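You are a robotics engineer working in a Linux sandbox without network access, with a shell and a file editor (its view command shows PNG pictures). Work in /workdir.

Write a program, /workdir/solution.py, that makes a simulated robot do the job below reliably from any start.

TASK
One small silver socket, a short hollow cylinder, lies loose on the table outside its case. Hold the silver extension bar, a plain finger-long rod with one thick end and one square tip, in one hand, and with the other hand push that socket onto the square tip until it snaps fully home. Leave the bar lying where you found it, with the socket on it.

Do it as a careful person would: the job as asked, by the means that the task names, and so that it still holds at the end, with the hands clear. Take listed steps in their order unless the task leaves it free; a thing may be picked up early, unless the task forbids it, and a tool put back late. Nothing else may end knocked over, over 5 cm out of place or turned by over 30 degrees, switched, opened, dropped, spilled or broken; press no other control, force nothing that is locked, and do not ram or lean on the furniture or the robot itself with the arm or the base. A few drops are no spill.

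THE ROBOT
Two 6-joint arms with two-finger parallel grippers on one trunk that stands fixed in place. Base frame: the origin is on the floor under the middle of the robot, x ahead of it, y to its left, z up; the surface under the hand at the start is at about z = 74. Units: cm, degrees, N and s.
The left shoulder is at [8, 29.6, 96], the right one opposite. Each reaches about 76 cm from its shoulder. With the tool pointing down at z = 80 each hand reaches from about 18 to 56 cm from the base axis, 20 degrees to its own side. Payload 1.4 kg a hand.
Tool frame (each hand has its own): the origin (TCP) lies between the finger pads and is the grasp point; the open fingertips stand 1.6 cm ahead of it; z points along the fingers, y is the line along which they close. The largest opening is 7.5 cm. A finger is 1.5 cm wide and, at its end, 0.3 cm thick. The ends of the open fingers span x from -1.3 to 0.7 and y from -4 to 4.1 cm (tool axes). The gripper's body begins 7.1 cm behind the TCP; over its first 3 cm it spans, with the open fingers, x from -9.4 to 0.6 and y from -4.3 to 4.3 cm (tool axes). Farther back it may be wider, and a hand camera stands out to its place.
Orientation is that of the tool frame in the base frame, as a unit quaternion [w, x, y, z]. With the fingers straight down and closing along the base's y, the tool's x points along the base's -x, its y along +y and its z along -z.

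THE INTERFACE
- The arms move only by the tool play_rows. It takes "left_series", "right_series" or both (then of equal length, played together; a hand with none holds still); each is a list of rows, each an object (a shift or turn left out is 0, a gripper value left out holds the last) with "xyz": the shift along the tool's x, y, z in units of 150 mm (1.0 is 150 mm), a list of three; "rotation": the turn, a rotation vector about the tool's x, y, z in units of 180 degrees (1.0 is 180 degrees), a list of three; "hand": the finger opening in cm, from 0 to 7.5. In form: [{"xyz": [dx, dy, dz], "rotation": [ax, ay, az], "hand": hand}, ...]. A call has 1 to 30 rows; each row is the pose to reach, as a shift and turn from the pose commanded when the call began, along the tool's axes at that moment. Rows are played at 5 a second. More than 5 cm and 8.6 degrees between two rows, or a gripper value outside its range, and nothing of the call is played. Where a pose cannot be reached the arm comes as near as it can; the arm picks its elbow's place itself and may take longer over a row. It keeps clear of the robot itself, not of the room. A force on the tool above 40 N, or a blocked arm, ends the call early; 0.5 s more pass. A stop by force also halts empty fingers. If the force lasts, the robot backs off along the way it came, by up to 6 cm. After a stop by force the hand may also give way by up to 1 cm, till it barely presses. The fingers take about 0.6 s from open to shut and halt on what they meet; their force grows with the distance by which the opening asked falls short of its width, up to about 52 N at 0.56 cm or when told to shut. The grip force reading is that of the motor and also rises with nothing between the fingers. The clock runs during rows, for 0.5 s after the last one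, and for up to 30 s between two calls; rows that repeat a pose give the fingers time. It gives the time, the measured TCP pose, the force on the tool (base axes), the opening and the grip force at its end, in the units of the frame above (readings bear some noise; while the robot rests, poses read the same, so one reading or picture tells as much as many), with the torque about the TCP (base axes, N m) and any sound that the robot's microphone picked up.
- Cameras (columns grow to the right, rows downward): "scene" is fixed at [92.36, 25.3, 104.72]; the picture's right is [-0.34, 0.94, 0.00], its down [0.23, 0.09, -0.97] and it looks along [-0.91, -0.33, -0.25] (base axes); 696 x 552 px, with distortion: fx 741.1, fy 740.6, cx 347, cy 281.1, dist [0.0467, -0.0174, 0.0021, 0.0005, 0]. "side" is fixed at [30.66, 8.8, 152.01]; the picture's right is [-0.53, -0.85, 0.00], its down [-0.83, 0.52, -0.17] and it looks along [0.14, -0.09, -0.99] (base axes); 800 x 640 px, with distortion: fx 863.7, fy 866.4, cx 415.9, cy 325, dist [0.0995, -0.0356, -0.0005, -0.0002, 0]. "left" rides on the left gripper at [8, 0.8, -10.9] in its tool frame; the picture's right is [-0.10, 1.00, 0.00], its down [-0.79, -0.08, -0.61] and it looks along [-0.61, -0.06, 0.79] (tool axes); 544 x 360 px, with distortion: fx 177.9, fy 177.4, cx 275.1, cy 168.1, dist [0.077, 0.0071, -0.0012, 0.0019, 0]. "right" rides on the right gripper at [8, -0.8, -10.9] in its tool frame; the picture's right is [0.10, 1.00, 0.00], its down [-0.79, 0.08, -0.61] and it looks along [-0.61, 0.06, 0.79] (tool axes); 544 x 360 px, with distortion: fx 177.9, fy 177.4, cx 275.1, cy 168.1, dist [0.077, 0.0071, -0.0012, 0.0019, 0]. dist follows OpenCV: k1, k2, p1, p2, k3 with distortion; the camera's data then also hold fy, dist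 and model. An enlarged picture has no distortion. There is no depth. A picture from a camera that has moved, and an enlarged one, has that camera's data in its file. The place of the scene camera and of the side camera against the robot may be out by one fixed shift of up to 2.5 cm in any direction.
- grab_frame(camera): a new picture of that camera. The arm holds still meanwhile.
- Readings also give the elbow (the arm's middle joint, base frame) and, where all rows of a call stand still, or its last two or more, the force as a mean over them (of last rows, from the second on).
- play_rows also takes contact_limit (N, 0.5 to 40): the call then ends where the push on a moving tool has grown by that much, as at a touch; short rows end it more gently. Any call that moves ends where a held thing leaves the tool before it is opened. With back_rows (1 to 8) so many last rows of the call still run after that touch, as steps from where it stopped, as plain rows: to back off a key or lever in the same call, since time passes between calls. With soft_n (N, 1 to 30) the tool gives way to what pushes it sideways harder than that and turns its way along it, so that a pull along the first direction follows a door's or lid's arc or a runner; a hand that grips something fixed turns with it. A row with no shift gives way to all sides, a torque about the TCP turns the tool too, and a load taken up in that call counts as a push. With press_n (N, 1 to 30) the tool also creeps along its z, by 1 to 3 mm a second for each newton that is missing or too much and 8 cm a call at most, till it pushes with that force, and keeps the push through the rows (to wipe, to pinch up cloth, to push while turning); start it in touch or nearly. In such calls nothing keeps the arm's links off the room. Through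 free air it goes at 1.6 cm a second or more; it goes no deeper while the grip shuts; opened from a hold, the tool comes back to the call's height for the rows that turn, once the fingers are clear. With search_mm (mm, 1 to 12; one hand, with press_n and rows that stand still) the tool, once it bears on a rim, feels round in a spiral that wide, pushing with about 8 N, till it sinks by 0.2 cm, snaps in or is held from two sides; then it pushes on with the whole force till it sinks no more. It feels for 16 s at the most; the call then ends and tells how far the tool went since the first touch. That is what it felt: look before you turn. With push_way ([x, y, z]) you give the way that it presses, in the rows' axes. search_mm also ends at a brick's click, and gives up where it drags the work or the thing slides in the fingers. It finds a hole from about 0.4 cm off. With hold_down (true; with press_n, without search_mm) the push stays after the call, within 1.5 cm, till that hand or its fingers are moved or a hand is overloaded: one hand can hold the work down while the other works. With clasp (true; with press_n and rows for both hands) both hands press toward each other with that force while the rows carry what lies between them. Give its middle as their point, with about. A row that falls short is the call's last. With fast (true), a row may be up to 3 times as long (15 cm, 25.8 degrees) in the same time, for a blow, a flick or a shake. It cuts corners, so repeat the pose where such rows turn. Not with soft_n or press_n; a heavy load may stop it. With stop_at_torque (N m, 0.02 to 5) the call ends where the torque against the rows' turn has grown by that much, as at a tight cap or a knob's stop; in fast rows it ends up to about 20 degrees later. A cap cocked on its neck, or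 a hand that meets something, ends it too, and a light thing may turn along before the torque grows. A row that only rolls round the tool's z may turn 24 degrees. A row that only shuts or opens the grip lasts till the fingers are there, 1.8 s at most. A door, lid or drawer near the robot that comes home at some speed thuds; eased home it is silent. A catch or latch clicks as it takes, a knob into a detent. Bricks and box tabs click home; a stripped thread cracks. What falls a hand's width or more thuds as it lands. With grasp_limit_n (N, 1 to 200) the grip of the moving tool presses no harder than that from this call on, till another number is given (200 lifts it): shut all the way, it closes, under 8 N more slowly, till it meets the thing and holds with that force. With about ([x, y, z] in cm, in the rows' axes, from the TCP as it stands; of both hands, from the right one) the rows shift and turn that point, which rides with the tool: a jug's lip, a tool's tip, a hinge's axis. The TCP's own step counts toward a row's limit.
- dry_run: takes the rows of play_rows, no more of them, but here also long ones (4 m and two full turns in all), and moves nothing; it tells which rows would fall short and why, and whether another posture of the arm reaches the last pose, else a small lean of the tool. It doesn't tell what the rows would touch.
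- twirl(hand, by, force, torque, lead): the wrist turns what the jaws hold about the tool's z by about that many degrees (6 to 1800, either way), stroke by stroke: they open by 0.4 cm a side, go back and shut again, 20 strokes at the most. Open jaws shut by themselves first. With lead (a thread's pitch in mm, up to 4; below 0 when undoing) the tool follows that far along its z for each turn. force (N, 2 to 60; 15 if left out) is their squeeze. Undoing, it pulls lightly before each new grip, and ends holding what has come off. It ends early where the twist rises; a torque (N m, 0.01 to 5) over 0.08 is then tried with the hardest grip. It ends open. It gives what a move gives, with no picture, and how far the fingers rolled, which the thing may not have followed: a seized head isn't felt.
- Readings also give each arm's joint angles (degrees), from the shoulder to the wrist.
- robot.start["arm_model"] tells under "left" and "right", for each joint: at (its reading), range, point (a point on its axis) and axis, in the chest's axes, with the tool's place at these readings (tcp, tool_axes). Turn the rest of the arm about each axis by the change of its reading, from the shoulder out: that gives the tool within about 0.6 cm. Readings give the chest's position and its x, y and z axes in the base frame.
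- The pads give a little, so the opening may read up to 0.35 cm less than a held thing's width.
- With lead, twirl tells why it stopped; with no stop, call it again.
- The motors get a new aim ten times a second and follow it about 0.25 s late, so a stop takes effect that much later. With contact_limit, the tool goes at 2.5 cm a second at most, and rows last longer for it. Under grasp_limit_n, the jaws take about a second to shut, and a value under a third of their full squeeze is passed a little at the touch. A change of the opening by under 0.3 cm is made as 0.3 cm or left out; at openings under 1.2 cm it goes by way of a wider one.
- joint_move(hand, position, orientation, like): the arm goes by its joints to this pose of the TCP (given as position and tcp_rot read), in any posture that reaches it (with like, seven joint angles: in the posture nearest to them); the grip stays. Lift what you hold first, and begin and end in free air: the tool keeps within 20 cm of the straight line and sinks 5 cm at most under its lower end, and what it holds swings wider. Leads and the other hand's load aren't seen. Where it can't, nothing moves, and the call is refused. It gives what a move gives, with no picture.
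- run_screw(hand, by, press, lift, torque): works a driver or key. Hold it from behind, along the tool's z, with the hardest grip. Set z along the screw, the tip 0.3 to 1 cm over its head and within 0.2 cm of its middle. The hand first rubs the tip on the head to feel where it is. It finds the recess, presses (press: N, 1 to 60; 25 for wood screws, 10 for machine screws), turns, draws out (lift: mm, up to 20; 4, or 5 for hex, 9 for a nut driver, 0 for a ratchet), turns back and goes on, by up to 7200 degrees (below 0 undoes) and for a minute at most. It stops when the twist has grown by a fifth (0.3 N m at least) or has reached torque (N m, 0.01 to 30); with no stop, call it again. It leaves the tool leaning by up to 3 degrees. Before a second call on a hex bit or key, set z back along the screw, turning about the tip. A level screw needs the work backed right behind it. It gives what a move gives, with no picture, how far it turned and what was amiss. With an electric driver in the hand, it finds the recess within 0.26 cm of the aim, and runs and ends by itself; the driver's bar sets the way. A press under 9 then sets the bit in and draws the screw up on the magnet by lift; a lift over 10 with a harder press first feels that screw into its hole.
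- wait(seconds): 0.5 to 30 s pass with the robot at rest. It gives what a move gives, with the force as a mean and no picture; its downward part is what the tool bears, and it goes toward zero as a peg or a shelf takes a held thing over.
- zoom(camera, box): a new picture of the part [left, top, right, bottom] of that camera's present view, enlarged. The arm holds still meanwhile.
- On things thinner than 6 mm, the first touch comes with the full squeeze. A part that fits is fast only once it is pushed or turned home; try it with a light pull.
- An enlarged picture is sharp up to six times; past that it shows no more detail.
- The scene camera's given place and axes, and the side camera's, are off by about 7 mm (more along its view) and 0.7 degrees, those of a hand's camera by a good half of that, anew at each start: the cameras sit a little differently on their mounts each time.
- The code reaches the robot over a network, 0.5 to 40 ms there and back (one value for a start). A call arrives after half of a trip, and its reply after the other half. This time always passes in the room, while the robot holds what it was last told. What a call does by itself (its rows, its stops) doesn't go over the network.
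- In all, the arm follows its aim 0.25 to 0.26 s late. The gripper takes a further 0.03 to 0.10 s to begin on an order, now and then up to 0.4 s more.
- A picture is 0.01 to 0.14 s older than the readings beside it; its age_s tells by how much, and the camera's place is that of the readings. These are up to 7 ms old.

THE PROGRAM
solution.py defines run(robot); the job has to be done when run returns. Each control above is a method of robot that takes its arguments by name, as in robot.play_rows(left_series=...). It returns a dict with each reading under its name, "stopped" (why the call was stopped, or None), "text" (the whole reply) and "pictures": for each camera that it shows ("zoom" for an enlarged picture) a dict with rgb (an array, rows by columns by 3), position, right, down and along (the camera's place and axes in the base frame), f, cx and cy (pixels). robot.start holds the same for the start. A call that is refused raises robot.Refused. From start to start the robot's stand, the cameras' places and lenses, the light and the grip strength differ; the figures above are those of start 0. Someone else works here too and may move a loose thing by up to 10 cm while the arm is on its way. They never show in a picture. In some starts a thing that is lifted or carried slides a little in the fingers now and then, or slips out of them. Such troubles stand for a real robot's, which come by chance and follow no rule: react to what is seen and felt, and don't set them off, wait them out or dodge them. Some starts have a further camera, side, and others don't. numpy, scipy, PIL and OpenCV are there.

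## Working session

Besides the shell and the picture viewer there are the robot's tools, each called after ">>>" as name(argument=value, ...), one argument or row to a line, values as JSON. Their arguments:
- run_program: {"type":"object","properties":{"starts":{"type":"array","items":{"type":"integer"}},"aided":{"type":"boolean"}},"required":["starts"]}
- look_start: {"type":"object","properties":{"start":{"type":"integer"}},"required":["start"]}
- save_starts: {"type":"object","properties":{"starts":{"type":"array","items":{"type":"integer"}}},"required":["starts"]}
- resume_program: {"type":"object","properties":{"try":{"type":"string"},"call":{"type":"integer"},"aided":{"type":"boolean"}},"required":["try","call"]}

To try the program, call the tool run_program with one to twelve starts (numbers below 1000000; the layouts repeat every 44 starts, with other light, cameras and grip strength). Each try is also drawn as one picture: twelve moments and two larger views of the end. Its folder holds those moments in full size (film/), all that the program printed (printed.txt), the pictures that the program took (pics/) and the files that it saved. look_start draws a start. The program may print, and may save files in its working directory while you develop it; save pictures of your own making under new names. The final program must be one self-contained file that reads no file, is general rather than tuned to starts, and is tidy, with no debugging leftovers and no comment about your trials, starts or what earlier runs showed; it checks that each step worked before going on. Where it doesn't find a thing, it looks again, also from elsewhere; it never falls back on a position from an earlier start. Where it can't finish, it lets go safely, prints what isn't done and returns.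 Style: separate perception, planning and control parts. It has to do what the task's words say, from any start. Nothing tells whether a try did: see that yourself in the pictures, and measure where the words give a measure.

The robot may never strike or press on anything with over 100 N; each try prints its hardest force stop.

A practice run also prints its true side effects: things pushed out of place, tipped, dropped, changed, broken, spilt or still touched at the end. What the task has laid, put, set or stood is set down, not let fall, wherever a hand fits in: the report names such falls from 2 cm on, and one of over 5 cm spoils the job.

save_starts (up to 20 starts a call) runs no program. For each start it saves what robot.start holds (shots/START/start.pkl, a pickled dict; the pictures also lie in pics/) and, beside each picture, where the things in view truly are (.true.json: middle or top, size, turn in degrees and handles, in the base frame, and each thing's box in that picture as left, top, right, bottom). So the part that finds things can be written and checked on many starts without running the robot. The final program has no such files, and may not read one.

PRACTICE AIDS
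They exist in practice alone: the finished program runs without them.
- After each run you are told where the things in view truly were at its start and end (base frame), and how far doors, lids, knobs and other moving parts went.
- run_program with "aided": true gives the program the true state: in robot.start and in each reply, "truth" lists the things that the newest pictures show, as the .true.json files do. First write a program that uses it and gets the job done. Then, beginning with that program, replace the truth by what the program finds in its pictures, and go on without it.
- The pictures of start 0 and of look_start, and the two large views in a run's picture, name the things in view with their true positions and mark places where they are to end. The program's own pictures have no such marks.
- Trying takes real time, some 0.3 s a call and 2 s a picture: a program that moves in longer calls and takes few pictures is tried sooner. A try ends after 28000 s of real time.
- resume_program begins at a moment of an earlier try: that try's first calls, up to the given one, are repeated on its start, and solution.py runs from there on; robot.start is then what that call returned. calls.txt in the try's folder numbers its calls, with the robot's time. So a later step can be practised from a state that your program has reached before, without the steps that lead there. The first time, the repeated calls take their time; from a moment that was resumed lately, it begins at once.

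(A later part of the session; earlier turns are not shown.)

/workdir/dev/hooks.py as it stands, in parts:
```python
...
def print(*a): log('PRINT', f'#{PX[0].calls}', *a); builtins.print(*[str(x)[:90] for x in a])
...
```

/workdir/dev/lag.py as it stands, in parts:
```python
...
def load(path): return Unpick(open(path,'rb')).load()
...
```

>>> run_program(
  starts=[112,113,114,115,116,117,118,119,120,121,122,123],
)

```text
start 112: the program ran to its end; ended at 238 s after 169 calls; force stops 0; side effects: none; picture: runs/042_start112/film.png
truly, at the start (base frame, cm): extension bar middle [48.0, 1.2, 74.7], turned 0.0 degrees; 10 mm socket middle [44.7, -5.0, 74.8], turned -90.0 degrees; multimeter dial middle [58.6, 31.0, 77.9], turned to -60.0 degrees (shut -60.0, open 60.0); 3 mm hex key middle [56.7, -15.9, 75.7], turned -74.0 degrees; 2.5 mm hex key middle [56.7, -16.5, 75.7], turned -74.0 degrees; 2.2 mm hex key middle [56.6, -17.0, 75.7], turned -74.0 degrees; 2 mm hex key middle [56.7, -17.2, 75.7], turned -74.0 degrees; 1.5 mm hex key middle [56.8, -17.6, 75.7], turned -74.0 degrees; multimeter middle [60.0, 31.0, 75.7], turned -90.0 degrees; 1.3 mm hex key middle [56.8, -17.9, 75.7], turned -74.0 degrees; hex key holder middle [58.0, -15.3, 74.9], turned -74.0 degrees; 4 mm hex key middle [55.8, -19.0, 74.2], turned 8.0 degrees; 6 mm hex key middle [57.8, -15.0, 75.2], turned -74.0 degrees; 5 mm hex key middle [57.8, -15.9, 75.2], turned -74.0 degrees; 4.5 mm hex key middle [57.7, -16.6, 75.2], turned -74.0 degrees; 3.5 mm hex key middle [57.8, -17.8, 75.2], turned -74.0 degrees
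truly, at the end (base frame, cm): extension bar middle [48.4, 0.9, 74.8], turned 1.0 degrees; wall switch toggle middle [47.3, -36.4, 75.6], turned to -26.0 degrees (shut -26.0, open 26.0); wall switch middle [48.7, -37.1, 75.6], turned -98.0 degrees; red test probe middle [49.1, -38.8, 77.3], turned 155.0 degrees; red test lead middle [52.0, -38.7, 76.5]; black test lead middle [51.4, -38.3, 74.7]; 2.1 mm hex key middle [54.8, -19.6, 74.4], turned -170.0 degrees; multimeter dial middle [58.6, 31.0, 77.9], turned to -60.0 degrees (shut -60.0, open 60.0); spare lead with a bare end middle [55.6, -36.9, 76.7]; 4 mm hex key middle [55.8, -19.0, 74.2], turned 8.0 degrees; 1.3 mm hex key middle [56.8, -17.9, 75.7], turned -74.0 degrees; 1.5 mm hex key middle [56.8, -17.6, 75.7], turned -74.0 degrees; 2 mm hex key middle [56.7, -17.2, 75.7], turned -74.0 degrees; 2.2 mm hex key middle [56.6, -17.0, 75.7], turned -74.0 degrees; 2.5 mm hex key middle [56.7, -16.5, 75.7], turned -74.0 degrees; 3 mm hex key middle [56.7, -15.9, 75.7], turned -74.0 degrees
truly, parts that move: multimeter dial turns from -60 (shut) to 60 (open) degrees: -60 at the start, -60 to -60 on the way, -60 at the end; wall switch toggle turns from -26 (shut) to 26 (open) degrees: -26 at the start, -26 to -26 on the way, -26 at the end; socket case lid turns from 0 (shut) to 165 (open) degrees: -0 at the start, -0 to -0 on the way, -0 at the end
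Setback: stopped in row 7 (left hand): the held thing left the tool
The socket is on the bar, and the bar lies where it was found.

start 113: the program ran to its end; ended at 207 s after 140 calls; force stops 0; side effects: none; picture: runs/042_start113/film.png
truly, at the start (base frame, cm): extension bar middle [53.0, 6.2, 74.7], turned 0.0 degrees; 10 mm socket middle [49.7, 0.0, 74.8], turned -90.0 degrees; 2.1 mm hex key middle [59.8, -14.6, 74.4], turned -170.0 degrees; wall switch toggle middle [52.3, -31.4, 75.6], turned to -26.0 degrees (shut -26.0, open 26.0); 2.2 mm hex key middle [61.6, -12.0, 75.7], turned -74.0 degrees; 2 mm hex key middle [61.7, -12.2, 75.7], turned -74.0 degrees; 1.5 mm hex key middle [61.8, -12.6, 75.7], turned -74.0 degrees; 1.3 mm hex key middle [61.8, -12.9, 75.7], turned -74.0 degrees; 2.5 mm hex key middle [61.7, -11.5, 75.7], turned -74.0 degrees; 3 mm hex key middle [61.7, -10.9, 75.7], turned -74.0 degrees; 4 mm hex key middle [60.8, -14.0, 74.2], turned 8.0 degrees; wall switch middle [53.7, -32.1, 75.6], turned -98.0 degrees; hex key holder middle [63.0, -10.3, 74.9], turned -74.0 degrees; red test probe middle [54.1, -33.8, 77.3], turned 155.0 degrees; 3.5 mm hex key middle [62.8, -12.8, 75.2], turned -74.0 degrees; 4.5 mm hex key middle [62.7, -11.6, 75.2], turned -74.0 degrees
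truly, at the end (base frame, cm): extension bar middle [53.8, 6.1, 74.8], turned 1.0 degrees; wall switch toggle middle [52.3, -31.4, 75.6], turned to -26.0 degrees (shut -26.0, open 26.0); red test probe middle [54.1, -33.8, 77.3], turned 155.0 degrees; wall switch middle [53.7, -32.1, 75.6], turned -98.0 degrees; red test lead middle [57.0, -33.7, 76.5]; black test lead middle [56.4, -33.3, 74.7]; red lead plug middle [55.6, -37.2, 74.4], turned 146.0 degrees; spare lead with a bare end middle [60.6, -31.9, 76.7]; 2.1 mm hex key middle [59.8, -14.6, 74.4], turned -170.0 degrees; black lead plug middle [61.9, -31.1, 74.4], turned 80.0 degrees; 4 mm hex key middle [60.8, -14.0, 74.2], turned 8.0 degrees; multimeter dial middle [63.6, 36.0, 77.9], turned to -60.0 degrees (shut -60.0, open 60.0); 1.3 mm hex key middle [61.8, -12.9, 75.7], turned -74.0 degrees; black test probe middle [64.6, -30.2, 74.7], turned 71.0 degrees; 1.5 mm hex key middle [61.8, -12.6, 75.7], turned -74.0 degrees; 2 mm hex key middle [61.7, -12.2, 75.7], turned -74.0 degrees
truly, parts that move: wall switch toggle turns from -26 (shut) to 26 (open) degrees: -26 at the start, -26 to -26 on the way, -26 at the end; multimeter dial turns from -60 (shut) to 60 (open) degrees: -60 at the start, -60 to -60 on the way, -60 at the end; socket case lid turns from 0 (shut) to 165 (open) degrees: -0 at the start, -0 to -0 on the way, -0 at the end
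The socket is on the bar, and the bar lies where it was found.

start 114: the program ran to its end; ended at 238 s after 157 calls; force stops 6, the hardest at 40 N; side effects: none; picture: runs/042_start114/film.png
truly, at the start (base frame, cm): extension bar middle [53.0, -3.8, 74.7], turned 0.0 degrees; 10 mm socket middle [49.7, -10.0, 74.8], turned -90.0 degrees; 2.1 mm hex key middle [59.8, -24.6, 74.4], turned -170.0 degrees; 2.2 mm hex key middle [61.6, -22.0, 75.7], turned -74.0 degrees; 3 mm hex key middle [61.7, -20.9, 75.7], turned -74.0 degrees; 2.5 mm hex key middle [61.7, -21.5, 75.7], turned -74.0 degrees; 2 mm hex key middle [61.7, -22.2, 75.7], turned -74.0 degrees; 1.5 mm hex key middle [61.8, -22.6, 75.7], turned -74.0 degrees; 1.3 mm hex key middle [61.8, -22.9, 75.7], turned -74.0 degrees; 4 mm hex key middle [60.8, -24.0, 74.2], turned 8.0 degrees; hex key holder middle [63.0, -20.3, 74.9], turned -74.0 degrees; 4.5 mm hex key middle [62.7, -21.6, 75.2], turned -74.0 degrees; 5 mm hex key middle [62.8, -20.9, 75.2], turned -74.0 degrees; 6 mm hex key middle [62.8, -20.0, 75.2], turned -74.0 degrees; 3.5 mm hex key middle [62.8, -22.8, 75.2], turned -74.0 degrees; wall switch middle [53.7, -42.1, 75.6], turned -98.0 degrees
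truly, at the end (base frame, cm): extension bar middle [53.4, -3.8, 74.8], turned 1.0 degrees; wall switch toggle middle [52.3, -41.4, 75.6], turned to -26.0 degrees (shut -26.0, open 26.0); wall switch middle [53.7, -42.1, 75.6], turned -98.0 degrees; 2.1 mm hex key middle [59.8, -24.6, 74.4], turned -170.0 degrees; red test probe middle [54.1, -43.8, 77.3], turned 155.0 degrees; 10 mm socket middle [53.5, -7.7, 74.8], turned 3.0 degrees; 4 mm hex key middle [60.8, -24.0, 74.2], turned 8.0 degrees; 1.3 mm hex key middle [61.8, -22.9, 75.7], turned -74.0 degrees; 1.5 mm hex key middle [61.8, -22.6, 75.7], turned -74.0 degrees; 2 mm hex key middle [61.7, -22.2, 75.7], turned -74.0 degrees; 2.2 mm hex key middle [61.6, -22.0, 75.7], turned -74.0 degrees; red test lead middle [57.0, -43.7, 76.5]; multimeter dial middle [63.6, 26.0, 77.9], turned to -60.0 degrees (shut -60.0, open 60.0); 2.5 mm hex key middle [61.7, -21.5, 75.7], turned -74.0 degrees; black test lead middle [56.4, -43.3, 74.7]; 3 mm hex key middle [61.7, -20.9, 75.7], turned -74.0 degrees
truly, parts that move: socket case lid turns from 0 (shut) to 165 (open) degrees: -0 at the start, -0 to -0 on the way, -0 at the end; wall switch toggle turns from -26 (shut) to 26 (open) degrees: -26 at the start, -26 to -26 on the way, -26 at the end; multimeter dial turns from -60 (shut) to 60 (open) degrees: -60 at the start, -60 to -60 on the way, -60 at the end
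Setback: stopped in row 2 (left hand): the force on the tool passed its limit at 40 N (the readings
Setback: stopped in row 4 (left hand): the force on the tool passed its limit at 40 N (the readings
Setback: stopped in row 3 (left hand): the force on the tool passed its limit at 40 N (the readings
Setback: stopped in row 4 (left hand): the force on the tool passed its limit at 40 N (the readings
Setback: stopped in row 2 (left hand): the force on the tool passed its limit at 40 N (the readings
Setback: stopped in row 2 (left hand): the force on the tool passed its limit at 40 N (the readings
The socket is on the bar, and the bar lies where it was found.

start 115: the program ran to its end; ended at 194 s after 135 calls; force stops 0; side effects: none; picture: runs/042_start115/film.png
truly, at the start (base frame, cm): extension bar middle [53.0, 1.2, 74.7], turned 0.0 degrees; 10 mm socket middle [49.7, -5.0, 74.8], turned -90.0 degrees; 2.2 mm hex key middle [61.6, -17.0, 75.7], turned -74.0 degrees; 3 mm hex key middle [61.7, -15.9, 75.7], turned -74.0 degrees; 2.5 mm hex key middle [61.7, -16.5, 75.7], turned -74.0 degrees; 4 mm hex key middle [60.8, -19.0, 74.2], turned 8.0 degrees; hex key holder middle [63.0, -15.3, 74.9], turned -74.0 degrees; wall switch middle [53.7, -37.1, 75.6], turned -98.0 degrees; 5 mm hex key middle [62.8, -15.9, 75.2], turned -74.0 degrees; 6 mm hex key middle [62.8, -15.0, 75.2], turned -74.0 degrees; red test probe middle [54.1, -38.8, 77.3], turned 155.0 degrees; red test lead middle [57.0, -38.7, 76.5]; black test lead middle [56.4, -38.3, 74.7]; multimeter dial middle [63.6, 31.0, 77.9], turned to -60.0 degrees (shut -60.0, open 60.0); spare lead with a bare end middle [60.6, -36.9, 76.7]; multimeter middle [65.0, 31.0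, 75.7], turned -90.0 degrees
truly, at the end (base frame, cm): extension bar middle [53.6, 1.2, 74.8], turned -1.0 degrees; wall switch toggle middle [52.3, -36.4, 75.6], turned to -26.0 degrees (shut -26.0, open 26.0); wall switch middle [53.7, -37.1, 75.6], turned -98.0 degrees; red test probe middle [54.1, -38.8, 77.3], turned 155.0 degrees; red test lead middle [57.0, -38.7, 76.5]; black test lead middle [56.4, -38.3, 74.7]; 2.1 mm hex key middle [59.8, -19.6, 74.4], turned -170.0 degrees; spare lead with a bare end middle [60.6, -36.9, 76.7]; 4 mm hex key middle [60.8, -19.0, 74.2], turned 8.0 degrees; multimeter dial middle [63.6, 31.0, 77.9], turned to -60.0 degrees (shut -60.0, open 60.0); 2.2 mm hex key middle [61.6, -17.0, 75.7], turned -74.0 degrees; 2.5 mm hex key middle [61.7, -16.5, 75.7], turned -74.0 degrees; 3 mm hex key middle [61.7, -15.9, 75.7], turned -74.0 degrees; 10 mm socket middle [53.6, -2.7, 74.8], turned 0.0 degrees; black lead plug middle [61.9, -36.1, 74.4], turned 80.0 degrees; 3.5 mm hex key middle [62.8, -17.8, 75.2], turned -74.0 degrees
truly, parts that move: multimeter dial turns from -60 (shut) to 60 (open) degrees: -60 at the start, -60 to -60 on the way, -60 at the end; socket case lid turns from 0 (shut) to 165 (open) degrees: -0 at the start, -0 to -0 on the way, -0 at the end; wall switch toggle turns from -26 (shut) to 26 (open) degrees: -26 at the start, -26 to -26 on the way, -26 at the end; socket case catch turns from 0 (shut) to 25 (open) degrees: -0 at the start, -0 to -0 on the way, -0 at the end
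The socket is on the bar, and the bar lies where it was found.

start 116: the program ran to its end; ended at 173 s after 122 calls; force stops 0; side effects: none; picture: runs/042_start116/film.png
truly, at the start (base frame, cm): extension bar middle [48.0, 1.2, 74.7], turned 0.0 degrees; 10 mm socket middle [44.7, -5.0, 74.8], turned -90.0 degrees; multimeter dial middle [58.6, 31.0, 77.9], turned to -60.0 degrees (shut -60.0, open 60.0); multimeter middle [60.0, 31.0, 75.7], turned -90.0 degrees; 2.2 mm hex key middle [56.6, -17.0, 75.7], turned -74.0 degrees; 3 mm hex key middle [56.7, -15.9, 75.7], turned -74.0 degrees; 2.5 mm hex key middle [56.7, -16.5, 75.7], turned -74.0 degrees; 4 mm hex key middle [55.8, -19.0, 74.2], turned 8.0 degrees; wall switch toggle middle [47.3, -36.4, 75.6], turned to -26.0 degrees (shut -26.0, open 26.0); hex key holder middle [58.0, -15.3, 74.9], turned -74.0 degrees; 4.5 mm hex key middle [57.7, -16.6, 75.2], turned -74.0 degrees; 5 mm hex key middle [57.8, -15.9, 75.2], turned -74.0 degrees; 6 mm hex key middle [57.8, -15.0, 75.2], turned -74.0 degrees; wall switch middle [48.7, -37.1, 75.6], turned -98.0 degrees; red test probe middle [49.1, -38.8, 77.3], turned 155.0 degrees; red test lead middle [52.0, -38.7, 76.5]
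truly, at the end (base frame, cm): extension bar middle [48.4, 1.4, 74.8], turned 0.0 degrees; wall switch toggle middle [47.3, -36.4, 75.6], turned to -26.0 degrees (shut -26.0, open 26.0); wall switch middle [48.7, -37.1, 75.6], turned -98.0 degrees; red test probe middle [49.1, -38.8, 77.3], turned 155.0 degrees; red test lead middle [52.0, -38.7, 76.5]; black test lead middle [51.4, -38.3, 74.7]; 2.1 mm hex key middle [54.8, -19.6, 74.4], turned -170.0 degrees; spare lead with a bare end middle [55.6, -36.9, 76.7]; multimeter dial middle [58.6, 31.0, 77.9], turned to -60.0 degrees (shut -60.0, open 60.0); 4 mm hex key middle [55.8, -19.0, 74.2], turned 8.0 degrees; 2.2 mm hex key middle [56.6, -17.0, 75.7], turned -74.0 degrees; 2.5 mm hex key middle [56.7, -16.5, 75.7], turned -74.0 degrees; 3 mm hex key middle [56.7, -15.9, 75.7], turned -74.0 degrees; black lead plug middle [56.9, -36.1, 74.4], turned 80.0 degrees; 3.5 mm hex key middle [57.8, -17.8, 75.2], turned -74.0 degrees; multimeter middle [60.0, 31.0, 75.7], turned -90.0 degrees
truly, parts that move: multimeter dial turns from -60 (shut) to 60 (open) degrees: -60 at the start, -60 to -60 on the way, -60 at the end; wall switch toggle turns from -26 (shut) to 26 (open) degrees: -26 at the start, -26 to -26 on the way, -26 at the end; socket case lid turns from 0 (shut) to 165 (open) degrees: -0 at the start, -0 to -0 on the way, -0 at the end
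The socket is on the bar, and the bar lies where it was found.

start 117: the program ran to its end; ended at 198 s after 141 calls; force stops 0; side effects: none; picture: runs/042_start117/film.png
truly, at the start (base frame, cm): extension bar middle [53.0, 6.2, 74.7], turned 0.0 degrees; 10 mm socket middle [49.7, 0.0, 74.8], turned -90.0 degrees; 2.1 mm hex key middle [59.8, -14.6, 74.4], turned -170.0 degrees; 2.2 mm hex key middle [61.6, -12.0, 75.7], turned -74.0 degrees; 2 mm hex key middle [61.7, -12.2, 75.7], turned -74.0 degrees; 2.5 mm hex key middle [61.7, -11.5, 75.7], turned -74.0 degrees; 3 mm hex key middle [61.7, -10.9, 75.7], turned -74.0 degrees; 1.5 mm hex key middle [61.8, -12.6, 75.7], turned -74.0 degrees; 1.3 mm hex key middle [61.8, -12.9, 75.7], turned -74.0 degrees; 4 mm hex key middle [60.8, -14.0, 74.2], turned 8.0 degrees; wall switch middle [53.7, -32.1, 75.6], turned -98.0 degrees; red test probe middle [54.1, -33.8, 77.3], turned 155.0 degrees; hex key holder middle [63.0, -10.3, 74.9], turned -74.0 degrees; 4.5 mm hex key middle [62.7, -11.6, 75.2], turned -74.0 degrees; 3.5 mm hex key middle [62.8, -12.8, 75.2], turned -74.0 degrees; 5 mm hex key middle [62.8, -10.9, 75.2], turned -74.0 degrees
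truly, at the end (base frame, cm): extension bar middle [53.2, 6.3, 74.8], turned 0.0 degrees; wall switch toggle middle [52.3, -31.4, 75.6], turned to -26.0 degrees (shut -26.0, open 26.0); red test probe middle [54.1, -33.8, 77.3], turned 155.0 degrees; wall switch middle [53.7, -32.1, 75.6], turned -98.0 degrees; red test lead middle [57.0, -33.7, 76.5]; black test lead middle [56.4, -33.3, 74.7]; red lead plug middle [55.6, -37.2, 74.4], turned 146.0 degrees; spare lead with a bare end middle [60.6, -31.9, 76.7]; 2.1 mm hex key middle [59.8, -14.6, 74.4], turned -170.0 degrees; black lead plug middle [61.9, -31.1, 74.4], turned 80.0 degrees; multimeter dial middle [63.6, 36.0, 77.9], turned to -60.0 degrees (shut -60.0, open 60.0); 4 mm hex key middle [60.8, -14.0, 74.2], turned 8.0 degrees; 10 mm socket middle [53.2, 2.4, 74.8], turned 2.0 degrees; black test probe middle [64.6, -30.2, 74.7], turned 71.0 degrees; 1.3 mm hex key middle [61.8, -12.9, 75.7], turned -74.0 degrees; 1.5 mm hex key middle [61.8, -12.6, 75.7], turned -74.0 degrees
truly, parts that move: wall switch toggle turns from -26 (shut) to 26 (open) degrees: -26 at the start, -26 to -26 on the way, -26 at the end; multimeter dial turns from -60 (shut) to 60 (open) degrees: -60 at the start, -60 to -60 on the way, -60 at the end; socket case lid turns from 0 (shut) to 165 (open) degrees: -0 at the start, -0 to -0 on the way, -0 at the end
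The socket is on the bar, and the bar lies where it was found.

start 118: the program ran to its end; ended at 196 s after 142 calls; force stops 0; side effects: none; picture: runs/042_start118/film.png
truly, at the start (base frame, cm): extension bar middle [53.0, -3.8, 74.7], turned 0.0 degrees; 10 mm socket middle [49.7, -10.0, 74.8], turned -90.0 degrees; 3 mm hex key middle [61.7, -20.9, 75.7], turned -74.0 degrees; 2.5 mm hex key middle [61.7, -21.5, 75.7], turned -74.0 degrees; 2.2 mm hex key middle [61.6, -22.0, 75.7], turned -74.0 degrees; 2 mm hex key middle [61.7, -22.2, 75.7], turned -74.0 degrees; hex key holder middle [63.0, -20.3, 74.9], turned -74.0 degrees; 4 mm hex key middle [60.8, -24.0, 74.2], turned 8.0 degrees; 6 mm hex key middle [62.8, -20.0, 75.2], turned -74.0 degrees; 4.5 mm hex key middle [62.7, -21.6, 75.2], turned -74.0 degrees; 5 mm hex key middle [62.8, -20.9, 75.2], turned -74.0 degrees; 3.5 mm hex key middle [62.8, -22.8, 75.2], turned -74.0 degrees; wall switch middle [53.7, -42.1, 75.6], turned -98.0 degrees; red test probe middle [54.1, -43.8, 77.3], turned 155.0 degrees; red test lead middle [57.0, -43.7, 76.5]; black test lead middle [56.4, -43.3, 74.7]
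truly, at the end (base frame, cm): extension bar middle [53.7, -3.8, 74.8], turned 1.0 degrees; wall switch middle [53.7, -42.1, 75.6], turned -98.0 degrees; 2.1 mm hex key middle [59.8, -24.6, 74.4], turned -170.0 degrees; red test probe middle [54.1, -43.8, 77.3], turned 155.0 degrees; 10 mm socket middle [53.8, -7.8, 74.8], turned 4.0 degrees; 4 mm hex key middle [60.8, -24.0, 74.2], turned 8.0 degrees; multimeter dial middle [63.6, 26.0, 77.9], turned to -60.0 degrees (shut -60.0, open 60.0); 2 mm hex key middle [61.7, -22.2, 75.7], turned -74.0 degrees; 2.2 mm hex key middle [61.6, -22.0, 75.7], turned -74.0 degrees; red test lead middle [57.0, -43.7, 76.5]; 2.5 mm hex key middle [61.7, -21.5, 75.7], turned -74.0 degrees; 3 mm hex key middle [61.7, -20.9, 75.7], turned -74.0 degrees; black test lead middle [56.4, -43.3, 74.7]; hex key holder middle [63.0, -20.3, 74.9], turned -74.0 degrees; 3.5 mm hex key middle [62.8, -22.8, 75.2], turned -74.0 degrees; 4.5 mm hex key middle [62.7, -21.6, 75.2], turned -74.0 degrees
truly, parts that move: multimeter dial turns from -60 (shut) to 60 (open) degrees: -60 at the start, -60 to -60 on the way, -60 at the end; socket case lid turns from 0 (shut) to 165 (open) degrees: -0 at the start, -0 to -0 on the way, -0 at the end; wall switch toggle turns from -26 (shut) to 26 (open) degrees: -26 at the start, -26 to -26 on the way, -26 at the end; socket case catch turns from 0 (shut) to 25 (open) degrees: -0 at the start, -0 to -0 on the way, -0 at the end
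The socket is on the bar, and the bar lies where it was found.

start 119: the program ran to its end; ended at 255 s after 176 calls; force stops 0; side effects: none; picture: runs/042_start119/film.png
truly, at the start (base frame, cm): extension bar middle [53.0, 1.2, 74.7], turned 0.0 degrees; 10 mm socket middle [49.7, -5.0, 74.8], turned -90.0 degrees; 2.1 mm hex key middle [59.8, -19.6, 74.4], turned -170.0 degrees; 2.2 mm hex key middle [61.6, -17.0, 75.7], turned -74.0 degrees; 2 mm hex key middle [61.7, -17.2, 75.7], turned -74.0 degrees; 3 mm hex key middle [61.7, -15.9, 75.7], turned -74.0 degrees; 2.5 mm hex key middle [61.7, -16.5, 75.7], turned -74.0 degrees; 1.5 mm hex key middle [61.8, -17.6, 75.7], turned -74.0 degrees; 1.3 mm hex key middle [61.8, -17.9, 75.7], turned -74.0 degrees; 4 mm hex key middle [60.8, -19.0, 74.2], turned 8.0 degrees; wall switch middle [53.7, -37.1, 75.6], turned -98.0 degrees; hex key holder middle [63.0, -15.3, 74.9], turned -74.0 degrees; red test probe middle [54.1, -38.8, 77.3], turned 155.0 degrees; 4.5 mm hex key middle [62.7, -16.6, 75.2], turned -74.0 degrees; 3.5 mm hex key middle [62.8, -17.8, 75.2], turned -74.0 degrees; 5 mm hex key middle [62.8, -15.9, 75.2], turned -74.0 degrees
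truly, at the end (base frame, cm): extension bar middle [53.7, 1.0, 74.8], turned 1.0 degrees; wall switch toggle middle [52.3, -36.4, 75.6], turned to -26.0 degrees (shut -26.0, open 26.0); wall switch middle [53.7, -37.1, 75.6], turned -98.0 degrees; red test probe middle [54.1, -38.8, 77.3], turned 155.0 degrees; red test lead middle [57.0, -38.7, 76.5]; black test lead middle [56.4, -38.3, 74.7]; 2.1 mm hex key middle [59.8, -19.6, 74.4], turned -170.0 degrees; red lead plug middle [55.6, -42.2, 74.4], turned 146.0 degrees; spare lead with a bare end middle [60.6, -36.9, 76.7]; 4 mm hex key middle [60.8, -19.0, 74.2], turned 8.0 degrees; multimeter dial middle [63.6, 31.0, 77.9], turned to -60.0 degrees (shut -60.0, open 60.0); 1.3 mm hex key middle [61.8, -17.9, 75.7], turned -74.0 degrees; 1.5 mm hex key middle [61.8, -17.6, 75.7], turned -74.0 degrees; 2 mm hex key middle [61.7, -17.2, 75.7], turned -74.0 degrees; 2.2 mm hex key middle [61.6, -17.0, 75.7], turned -74.0 degrees; 2.5 mm hex key middle [61.7, -16.5, 75.7], turned -74.0 degrees
truly, parts that move: wall switch toggle turns from -26 (shut) to 26 (open) degrees: -26 at the start, -26 to -26 on the way, -26 at the end; multimeter dial turns from -60 (shut) to 60 (open) degrees: -60 at the start, -60 to -60 on the way, -60 at the end; socket case lid turns from 0 (shut) to 165 (open) degrees: -0 at the start, -0 to -0 on the way, -0 at the end
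Setback: stopped in row 7 (left hand): the held thing left the tool
The socket is on the bar, and the bar lies where it was found.

start 120: the program ran to its end; ended at 181 s after 129 calls; force stops 0; side effects: none; picture: runs/042_start120/film.png
truly, at the start (base frame, cm): extension bar middle [48.0, 1.2, 74.7], turned 0.0 degrees; 10 mm socket middle [44.7, -5.0, 74.8], turned -90.0 degrees; 2.1 mm hex key middle [54.8, -19.6, 74.4], turned -170.0 degrees; 2.2 mm hex key middle [56.6, -17.0, 75.7], turned -74.0 degrees; 3 mm hex key middle [56.7, -15.9, 75.7], turned -74.0 degrees; 2.5 mm hex key middle [56.7, -16.5, 75.7], turned -74.0 degrees; 2 mm hex key middle [56.7, -17.2, 75.7], turned -74.0 degrees; 1.5 mm hex key middle [56.8, -17.6, 75.7], turned -74.0 degrees; 1.3 mm hex key middle [56.8, -17.9, 75.7], turned -74.0 degrees; 4 mm hex key middle [55.8, -19.0, 74.2], turned 8.0 degrees; hex key holder middle [58.0, -15.3, 74.9], turned -74.0 degrees; 4.5 mm hex key middle [57.7, -16.6, 75.2], turned -74.0 degrees; 5 mm hex key middle [57.8, -15.9, 75.2], turned -74.0 degrees; 6 mm hex key middle [57.8, -15.0, 75.2], turned -74.0 degrees; wall switch middle [48.7, -37.1, 75.6], turned -98.0 degrees; red test probe middle [49.1, -38.8, 77.3], turned 155.0 degrees
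truly, at the end (base frame, cm): extension bar middle [48.7, 1.1, 74.8], turned 0.0 degrees; wall switch toggle middle [47.3, -36.4, 75.6], turned to -26.0 degrees (shut -26.0, open 26.0); wall switch middle [48.7, -37.1, 75.6], turned -98.0 degrees; red test probe middle [49.1, -38.8, 77.3], turned 155.0 degrees; red test lead middle [52.0, -38.7, 76.5]; black test lead middle [51.4, -38.3, 74.7]; 2.1 mm hex key middle [54.8, -19.6, 74.4], turned -170.0 degrees; spare lead with a bare end middle [55.6, -36.9, 76.7]; multimeter dial middle [58.6, 31.0, 77.9], turned to -60.0 degrees (shut -60.0, open 60.0); 4 mm hex key middle [55.8, -19.0, 74.2], turned 8.0 degrees; 1.3 mm hex key middle [56.8, -17.9, 75.7], turned -74.0 degrees; 1.5 mm hex key middle [56.8, -17.6, 75.7], turned -74.0 degrees; 2 mm hex key middle [56.7, -17.2, 75.7], turned -74.0 degrees; 2.2 mm hex key middle [56.6, -17.0, 75.7], turned -74.0 degrees; 2.5 mm hex key middle [56.7, -16.5, 75.7], turned -74.0 degrees; 3 mm hex key middle [56.7, -15.9, 75.7], turned -74.0 degrees
truly, parts that move: wall switch toggle turns from -26 (shut) to 26 (open) degrees: -26 at the start, -26 to -26 on the way, -26 at the end; multimeter dial turns from -60 (shut) to 60 (open) degrees: -60 at the start, -60 to -60 on the way, -60 at the end
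The socket is on the bar, and the bar lies where it was found.

start 121: the program ran to its end; ended at 191 s after 131 calls; force stops 0; side effects: none; picture: runs/042_start121/film.png
truly, at the start (base frame, cm): extension bar middle [53.0, 6.2, 74.7], turned 0.0 degrees; 10 mm socket middle [49.7, 0.0, 74.8], turned -90.0 degrees; 2.1 mm hex key middle [59.8, -14.6, 74.4], turned -170.0 degrees; 3 mm hex key middle [61.7, -10.9, 75.7], turned -74.0 degrees; 2.2 mm hex key middle [61.6, -12.0, 75.7], turned -74.0 degrees; 2.5 mm hex key middle [61.7, -11.5, 75.7], turned -74.0 degrees; 2 mm hex key middle [61.7, -12.2, 75.7], turned -74.0 degrees; 1.5 mm hex key middle [61.8, -12.6, 75.7], turned -74.0 degrees; 1.3 mm hex key middle [61.8, -12.9, 75.7], turned -74.0 degrees; 4 mm hex key middle [60.8, -14.0, 74.2], turned 8.0 degrees; hex key holder middle [63.0, -10.3, 74.9], turned -74.0 degrees; 4.5 mm hex key middle [62.7, -11.6, 75.2], turned -74.0 degrees; 5 mm hex key middle [62.8, -10.9, 75.2], turned -74.0 degrees; 6 mm hex key middle [62.8, -10.0, 75.2], turned -74.0 degrees; 3.5 mm hex key middle [62.8, -12.8, 75.2], turned -74.0 degrees; wall switch middle [53.7, -32.1, 75.6], turned -98.0 degrees
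truly, at the end (base frame, cm): extension bar middle [53.8, 6.1, 74.8], turned -1.0 degrees; wall switch toggle middle [52.3, -31.4, 75.6], turned to -26.0 degrees (shut -26.0, open 26.0); red test probe middle [54.1, -33.8, 77.3], turned 155.0 degrees; wall switch middle [53.7, -32.1, 75.6], turned -98.0 degrees; red test lead middle [57.0, -33.7, 76.5]; black test lead middle [56.4, -33.3, 74.7]; red lead plug middle [55.6, -37.2, 74.4], turned 146.0 degrees; spare lead with a bare end middle [60.6, -31.9, 76.7]; 2.1 mm hex key middle [59.8, -14.6, 74.4], turned -170.0 degrees; black lead plug middle [61.9, -31.1, 74.4], turned 80.0 degrees; 4 mm hex key middle [60.8, -14.0, 74.2], turned 8.0 degrees; 10 mm socket middle [53.7, 2.2, 74.8], turned -1.0 degrees; 1.3 mm hex key middle [61.8, -12.9, 75.7], turned -74.0 degrees; black test probe middle [64.6, -30.2, 74.7], turned 71.0 degrees; 1.5 mm hex key middle [61.8, -12.6, 75.7], turned -74.0 degrees; 2 mm hex key middle [61.7, -12.2, 75.7], turned -74.0 degrees
truly, parts that move: wall switch toggle turns from -26 (shut) to 26 (open) degrees: -26 at the start, -26 to -26 on the way, -26 at the end; multimeter dial turns from -60 (shut) to 60 (open) degrees: -60 at the start, -60 to -60 on the way, -60 at the end; socket case lid turns from 0 (shut) to 165 (open) degrees: -0 at the start, -0 to -0 on the way, -0 at the end
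The socket is on the bar, and the bar lies where it was found.

start 122: the program ran to its end; ended at 343 s after 236 calls; force stops 0; side effects: none; picture: runs/042_start122/film.png
truly, at the start (base frame, cm): extension bar middle [53.0, -3.8, 74.7], turned 0.0 degrees; 10 mm socket middle [49.7, -10.0, 74.8], turned -90.0 degrees; 4 mm hex key middle [60.8, -24.0, 74.2], turned 8.0 degrees; hex key holder middle [63.0, -20.3, 74.9], turned -74.0 degrees; 5 mm hex key middle [62.8, -20.9, 75.2], turned -74.0 degrees; 6 mm hex key middle [62.8, -20.0, 75.2], turned -74.0 degrees; wall switch middle [53.7, -42.1, 75.6], turned -98.0 degrees; red test probe middle [54.1, -43.8, 77.3], turned 155.0 degrees
truly, at the end (base frame, cm): extension bar middle [53.0, -4.1, 74.9], turned -1.0 degrees; wall switch middle [53.7, -42.1, 75.6], turned -98.0 degrees; 2.1 mm hex key middle [59.8, -24.6, 74.4], turned -170.0 degrees; 10 mm socket middle [53.0, -8.1, 74.8], turned 1.0 degrees; red test probe middle [54.1, -43.8, 77.3], turned 155.0 degrees; 4 mm hex key middle [60.8, -24.0, 74.2], turned 8.0 degrees; 2.2 mm hex key middle [61.6, -22.0, 75.7], turned -74.0 degrees; multimeter dial middle [63.6, 26.0, 77.9], turned to -60.0 degrees (shut -60.0, open 60.0); 2.5 mm hex key middle [61.7, -21.5, 75.7], turned -74.0 degrees; 3 mm hex key middle [61.7, -20.9, 75.7], turned -74.0 degrees; red test lead middle [57.0, -43.7, 76.5]; black test lead middle [56.4, -43.3, 74.7]; hex key holder middle [63.0, -20.3, 74.9], turned -74.0 degrees; 3.5 mm hex key middle [62.8, -22.8, 75.2], turned -74.0 degrees; 4.5 mm hex key middle [62.7, -21.6, 75.2], turned -74.0 degrees; 5 mm hex key middle [62.8, -20.9, 75.2], turned -74.0 degrees
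truly, parts that move: socket case lid turns from 0 (shut) to 165 (open) degrees: -0 at the start, -0 to -0 on the way, -0 at the end; wall switch toggle turns from -26 (shut) to 26 (open) degrees: -26 at the start, -26 to -26 on the way, -26 at the end; multimeter dial turns from -60 (shut) to 60 (open) degrees: -60 at the start, -60 to -60 on the way, -60 at the end
The socket is on the bar, and the bar lies where it was found.

start 123: the program ran to its end; ended at 208 s after 151 calls; force stops 0; side effects: none; picture: runs/042_start123/film.png
truly, at the start (base frame, cm): extension bar middle [53.0, 1.2, 74.7], turned 0.0 degrees; 10 mm socket middle [49.7, -5.0, 74.8], turned -90.0 degrees; multimeter dial middle [63.6, 31.0, 77.9], turned to -60.0 degrees (shut -60.0, open 60.0); multimeter middle [65.0, 31.0, 75.7], turned -90.0 degrees; nine-volt battery middle [65.0, 45.0, 76.4], turned -76.0 degrees; 2.1 mm hex key middle [59.8, -19.6, 74.4], turned -170.0 degrees; 10 A cartridge fuse middle [78.0, 22.0, 74.5], turned -68.0 degrees; 3 mm hex key middle [61.7, -15.9, 75.7], turned -74.0 degrees; 2.5 mm hex key middle [61.7, -16.5, 75.7], turned -74.0 degrees; 2.2 mm hex key middle [61.6, -17.0, 75.7], turned -74.0 degrees; 2 mm hex key middle [61.7, -17.2, 75.7], turned -74.0 degrees; 1.5 mm hex key middle [61.8, -17.6, 75.7], turned -74.0 degrees; 1.3 mm hex key middle [61.8, -17.9, 75.7], turned -74.0 degrees; 6 mm hex key middle [62.8, -15.0, 75.2], turned -74.0 degrees; 4 mm hex key middle [60.8, -19.0, 74.2], turned 8.0 degrees; hex key holder middle [63.0, -15.3, 74.9], turned -74.0 degrees
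truly, at the end (base frame, cm): extension bar middle [53.7, 1.2, 74.8], turned 0.0 degrees; wall switch toggle middle [52.3, -36.4, 75.6], turned to -26.0 degrees (shut -26.0, open 26.0); wall switch middle [53.7, -37.1, 75.6], turned -98.0 degrees; red test probe middle [54.1, -38.8, 77.3], turned 155.0 degrees; red test lead middle [57.0, -38.7, 76.5]; black test lead middle [56.4, -38.3, 74.7]; 2.1 mm hex key middle [59.8, -19.6, 74.4], turned -170.0 degrees; red lead plug middle [55.6, -42.2, 74.4], turned 146.0 degrees; spare lead with a bare end middle [60.6, -36.9, 76.7]; 4 mm hex key middle [60.8, -19.0, 74.2], turned 8.0 degrees; multimeter dial middle [63.6, 31.0, 77.9], turned to -60.0 degrees (shut -60.0, open 60.0); 1.3 mm hex key middle [61.8, -17.9, 75.7], turned -74.0 degrees; 1.5 mm hex key middle [61.8, -17.6, 75.7], turned -74.0 degrees; 2 mm hex key middle [61.7, -17.2, 75.7], turned -74.0 degrees; 2.2 mm hex key middle [61.6, -17.0, 75.7], turned -74.0 degrees; 2.5 mm hex key middle [61.7, -16.5, 75.7], turned -74.0 degrees
truly, parts that move: multimeter dial turns from -60 (shut) to 60 (open) degrees: -60 at the start, -60 to -60 on the way, -60 at the end; wall switch toggle turns from -26 (shut) to 26 (open) degrees: -26 at the start, -26 to -26 on the way, -26 at the end; socket case lid turns from 0 (shut) to 165 (open) degrees: -0 at the start, -0 to -0 on the way, -0 at the end
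The socket is on the bar, and the bar lies where it was found.
```

```bash
cd /workdir && for d in runs/042_*; do echo -n "${d:9} snap$(grep -c 'heard: snap' $d/log.txt) eng$(grep -c '^engage' $d/log.txt) push$(sed -n '/^press_home/,$p' $d/log.txt | grep -c 'press #') take$(grep -c '^take #' $d/log.txt); "; done; echo; echo == 114; grep -vE "press #|look #|RIM" runs/042_start114/log.txt | grep -nE "^#|^take|^lay|^put|^meet|held|^check|PRINT" | cut -c1-130 | head -50; echo == 122;  grep -E "^#|^take |^lay|^put|^meet|held|PRINT|spots" runs/042_start122/log.txt | cut -c1-150
```

```text
start112 snap1 eng1 push4 take3; start113 snap1 eng1 push4 take2; start114 snap1 eng1 push4 take8; start115 snap1 eng1 push4 take2; start116 snap1 eng1 push4 take2; start117 snap1 eng1 push4 take2; start118 snap1 eng1 push4 take2; start119 snap1 eng1 push4 take3; start120 snap1 eng1 push4 take2; start121 snap1 eng1 push4 take2; start122 snap1 eng1 push4 take4; start123 snap1 eng1 push4 take2; 
== 114
1:take_stock #0 t=0 
2:take #1 t=3.8 left
26:#15 t=30.8 stopped in row 2 (left hand): the force on the tool passed its limit at 40 N (the readings are from after the stop);
27:PRINT #15 Setback: stopped in row 2 (left hand): the force on the tool passed its limit at 40 N (the readings are from after th
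28:take_stock #15 t=30.8 
29:take #15 t=30.8 left
30:#16 t=32.2 stopped in row 4 (left hand): the force on the tool passed its limit at 40 N (the readings are from after the stop);
31:PRINT #16 Setback: stopped in row 4 (left hand): the force on the tool passed its limit at 40 N (the readings are from after th
32:take_stock #16 t=32.2 
33:take #16 t=32.2 left
34:#17 t=33.8 stopped in row 3 (left hand): the force on the tool passed its limit at 40 N (the readings are from after the stop);
35:PRINT #17 Setback: stopped in row 3 (left hand): the force on the tool passed its limit at 40 N (the readings are from after th
36:take_stock #17 t=33.8 
37:take #17 t=33.8 left
38:#18 t=35.6 stopped in row 4 (left hand): the force on the tool passed its limit at 40 N (the readings are from after the stop);
39:PRINT #18 Setback: stopped in row 4 (left hand): the force on the tool passed its limit at 40 N (the readings are from after th
40:take_stock #18 t=35.6 
41:take #18 t=35.6 left
42:#19 t=36.9 None ['stops so far: 4, the hardest at 40 N']
43:#20 t=37.9 None ['stops so far: 4, the hardest at 40 N']
44:#21 t=38.8 stopped in row 2 (left hand): the force on the tool passed its limit at 40 N (the readings are from after the stop);
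45:PRINT #21 Setback: stopped in row 2 (left hand): the force on the tool passed its limit at 40 N (the readings are from after th
46:take_stock #21 t=38.8 
47:take #21 t=38.8 left
48:#22 t=40.0 None ['stops so far: 5, the hardest at 40 N']
49:#23 t=40.9 stopped in row 2 (left hand): the force on the tool passed its limit at 40 N (the readings are from after the stop);
50:PRINT #23 Setback: stopped in row 2 (left hand): the force on the tool passed its limit at 40 N (the readings are from after th
51:take_stock #23 t=40.9 
52:take #23 t=40.9 left
53:#24 t=45.6 None ['stops so far: 6, the hardest at 40 N']
70:#31 t=59.2 None ['stops so far: 6, the hardest at 40 N']
76:#34 t=66.1 None ['stops so far: 6, the hardest at 40 N']
77:#35 t=67.1 None ['stops so far: 6, the hardest at 40 N']
78:#36 t=68.0 None ['stops so far: 6, the hardest at 40 N']
81:#38 t=71.5 None ['stops so far: 6, the hardest at 40 N']
82:#39 t=72.7 None ['stops so far: 6, the hardest at 40 N']
83:#40 t=73.8 None ['stops so far: 6, the hardest at 40 N']
85:#42 t=75.5 None ['stops so far: 6, the hardest at 40 N']
86:#43 t=76.4 None ['stops so far: 6, the hardest at 40 N']
87:#44 t=77.4 None ['stops so far: 6, the hardest at 40 N']
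88:#45 t=78.5 None ['stops so far: 6, the hardest at 40 N']
89:#46 t=79.6 None ['stops so far: 6, the hardest at 40 N']
90:#47 t=80.8 None ['stops so far: 6, the hardest at 40 N']
91:#48 t=81.9 None ['stops so far: 6, the hardest at 40 N']
92:#49 t=83.0 None ['stops so far: 6, the hardest at 40 N']
94:#51 t=84.3 None ['stops so far: 6, the hardest at 40 N']
95:#52 t=85.2 None ['stops so far: 6, the hardest at 40 N']
96:#53 t=86.2 None ['stops so far: 6, the hardest at 40 N']
97:#54 t=87.1 None ['stops so far: 6, the hardest at 40 N']
99:#56 t=88.4 None ['stops so far: 6, the hardest at 40 N']
== 122
take #1 t=3.8 left
  spots #4 bar [[51.75, -5.0], [48.5, -11.5], [57.75, -23.75]]
  held left [0.16 0.01 0.33] [ 0.  -0.2  0.6] roll 152 5
lay_down #44 t=54.0 left
take #56 t=74.1 left
  spots #60 bar [[38.0, 6.25], [18.0, 4.25]]
  held left [0.2  0.03 0.05] [-0.   0.5  1.3] roll 17 0
take #94 t=124.8 right
  spots #97 socket [[49.75, -9.5], [62.25, -11.25], [59.25, 22.75]]
  held right [ 0.04 -0.    0.02] [ 0.   1.2 -0.3] roll 59 0
meet #129 t=161.5 
#159 t=216.2 None ['heard: snap']
  held left [ 0.26  0.01 -0.08] [-0.   1.8  0.2] roll 19 0
put_back #166 t=230.8 
lay_down #168 t=236.3 left
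take #179 t=256.1 left
  spots #183 bar with its socket [[38.0, 6.5], [18.0, 4.25]]
  held left [ 0.17 -0.04  0.4 ] [ 0.   0.1 -1.7] roll 16 5
lay_down #219 t=313.2 left
PRINT #236 The socket is on the bar, and the bar lies where it was found.
```

```bash
cd /workdir && sed -n 1,27p runs/042_start114/log.txt | cut -c1-170; python3 - <<'P'
import pickle,numpy as np
np.set_printoptions(precision=1,suppress=True,linewidth=200)
T=pickle.load(open('/workdir/runs/042_start114/trace.pkl','rb'))
for c,r in T:
    if c<=34: print(c,r['clock'],np.array(r['left_position']),np.array(r['left_joint angles']),'F',np.array(r['left_wrist_force']),np.array(r['left_moment']), 'w',r['left_width'], (r['stopped'] or '')[:20])
P
```

```text
take_stock #0 t=0 
take #1 t=3.8 left
  fit #3 fingers 0.74 roll 0 d [-0.01 -0.06 -0.47] [ 0. -0. -0.]
  spots #4 bar [[54.25, -7.5], [51.25, -14.5], [55.0, 18.25]]
  fit #5 bar 0.40 roll 60 d [ 0.1   0.27 -1.3 ] [-2.  -3.4 -3. ]
  fit #5 bar 0.43 roll 30 d [-0.12 -0.19  0.55] [-4.2  5.2  4.7]
  fit #5 bar 0.48 roll 150 d [ 0.14  0.75 -1.13] [ -1.4   2.1 -12.1]
  fit #5 bar 0.35 roll 60 d [-0.52 -0.25  1.86] [ 2.8  1.2 13.6]
  fit #6 bar 0.15 roll 0 d [-1.05 -0.41  2.81] [ 2.4  6.5 -4.9]
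  fit #6 bar 0.16 roll 60 d [0.17 0.08 0.54] [4.6 3.4 4.2]
  fit #6 bar 0.10 roll 0 d [ 0.2   0.16 -0.48] [0.1 0.6 5.2]
  fit #6 bar 0.14 roll 150 d [-0.1  -0.26  0.71] [ 3.2 -0.3  4.9]
  fit #7 bar 0.19 roll 150 d [-0.26 -0.05 -0.55] [-8.9  0.3  3.1]
  fit #7 bar 0.18 roll 150 d [ 0.47 -0.25  0.73] [ 5.1 -1.4 -0.1]
  fit #7 bar 0.14 roll 30 d [-0.09  0.07 -0.23] [11.8  0.8 -7.3]
  fit #7 bar 0.14 roll 60 d [-0.21  0.05 -0.24] [-3.3  1.7  1.2]
  fit #8 bar 0.52 roll 150 d [ 0.06  0.04 -0.13] [-1.7 -1.  -6.8]
  fit #8 bar 0.41 roll 60 d [ 0.03 -0.25 -0.18] [-1.  -0.6 -6.8]
  fit #10 fingers 0.66 roll 0 d [-0.02 -0.07 -0.46] [0. 0. 0.]
  fit #11 bar 0.48 roll 165 d [-0.42 -0.78 -1.07] [-1.8  4.1  1.4]
  fit #11 bar 0.40 roll 15 d [-0.78 -1.57 -0.54] [ 5.5 -0.4  1.3]
  fit #11 bar 0.48 roll 165 d [-0.42 -0.77 -1.09] [-1.7  4.   1.3]
  fit #11 bar 0.40 roll 15 d [-0.78 -1.58 -0.53] [ 5.5 -0.1  2.4]
  fit #13 bar 0.57 roll 0 d [ 1.51  1.48 -0.34] [-0.5  0.4  0.5]
  fit #13 bar 0.36 roll 0 d [ 1.48  1.71 -0.7 ] [-2.5 -0.7 -0.7]
#15 t=30.8 stopped in row 2 (left hand): the force on the tool passed its limit at 40 N (the readings are from after the stop); the commanded pose is now the measured one
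PRINT #15 Setback: stopped in row 2 (left hand): the force on the tool passed its limit at 40 N (the readings are from after the stop)
1 3.8 [31.8 10.3 97.4] [32.9 18.5  0.  84.1 76.2 89.5 32.9] F [ 0.4 -0.3 -0.6] [-0. -0.  0.] w 7.5 
2 5.5 [36.1  0.4 98.5] [ 46.   27.9   0.   68.   70.  104.1  44.1] F [-1.   0.7 -0.9] [ 0.  0. -0.] w 7.5 
9 19.4 [53.5 -4.  86.8] [ 33.1  56.4   0.   50.1  45.8  68.7 -57.6] F [-7.3  4.2 -0.4] [ 0.  -0.1  0.1] w 7.5 
12 26.2 [53.4 -2.6 82. ] [ 29.5  68.5   0.   36.5  55.7  60.4 -55.9] F [-12.6   5.9  -0.6] [ 0.  -0.1  0. ] w 5.5 
14 29.6 [54.8 -2.9 82.4] [ 29.1  73.5   0.   26.1  59.4  60.3 -55.8] F [-11.7   4.8   1.8] [ 0.  -0.1  0. ] w 4.0 
15 30.8 [53.2 -2.1 79.2] [ 29.1  74.4   0.   30.6  59.   60.1 -55.8] F [ 3.6 -2.8 -1.5] [0.  0.1 0. ] w 4.0 stopped in row 2 (le
16 32.2 [51.8 -1.5 79.5] [ 29.2  73.8   0.   30.5  63.   60.  -55.8] F [ 8.9 -4.4 -1. ] [0.  0.1 0. ] w 4.0 stopped in row 4 (le
17 33.8 [50.9 -1.  80.1] [ 29.2  72.5   0.   31.6  65.4  60.  -55.8] F [11.6 -5.4  0. ] [0.  0.1 0. ] w 4.0 stopped in row 3 (le
18 35.6 [49.5 -0.3 80.5] [ 29.3  71.6   0.   32.3  68.9  60.  -55.8] F [-0.6  0.9 -1. ] [-0.1 -0.   0. ] w 4.0 stopped in row 4 (le
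19 36.9 [50.1 -0.6 82.7] [ 29.2  70.3   0.   30.   70.3  60.  -55.8] F [-19.1   8.5  -3.9] [-0.2 -0.3 -0. ] w 4.0 
20 37.9 [50.1 -0.6 82.7] [ 29.2  70.1   0.   30.4  70.1  60.  -55.8] F [-23.7  13.   -5.5] [-0.2 -0.3  0. ] w 4.0 
21 38.8 [49.9 -0.4 81.6] [ 29.2  71.3   0.   30.3  70.1  60.  -55.8] F [12.7 -6.3 -1.6] [0.  0.1 0. ] w 4.0 stopped in row 2 (le
22 40.0 [50.5 -0.7 84.1] [ 29.1  68.8   0.   29.9  70.3  60.  -55.8] F [-21.6   9.8  -4.7] [-0.1 -0.2  0. ] w 4.0 
23 40.9 [50.4 -0.8 82.3] [ 29.3  70.6   0.   30.4  68.9  60.  -55.8] F [12.2 -6.  -2.1] [-0.1 -0.1 -0. ] w 4.0 stopped in row 2 (le
24 45.6 [36.   0.  99.7] [ 46.4  28.2   0.   64.9  72.2 104.2  44.6] F [ 5.  -3.6  2.9] [ 0.   0.1 -0.1] w 7.5 
31 59.2 [53.3 -4.1 87.8] [ 33.3  55.4   0.   49.9  46.6  69.  -56.9] F [-12.4   7.3  -1.2] [-0.1 -0.  -0. ] w 7.5 
34 66.1 [53.  -2.3 82.2] [ 29.5  66.6   0.   39.6  54.8  60.8 -54.7] F [-5.1  1.9 -1.4] [ 0.1 -0.1  0. ] w 5.5 
```

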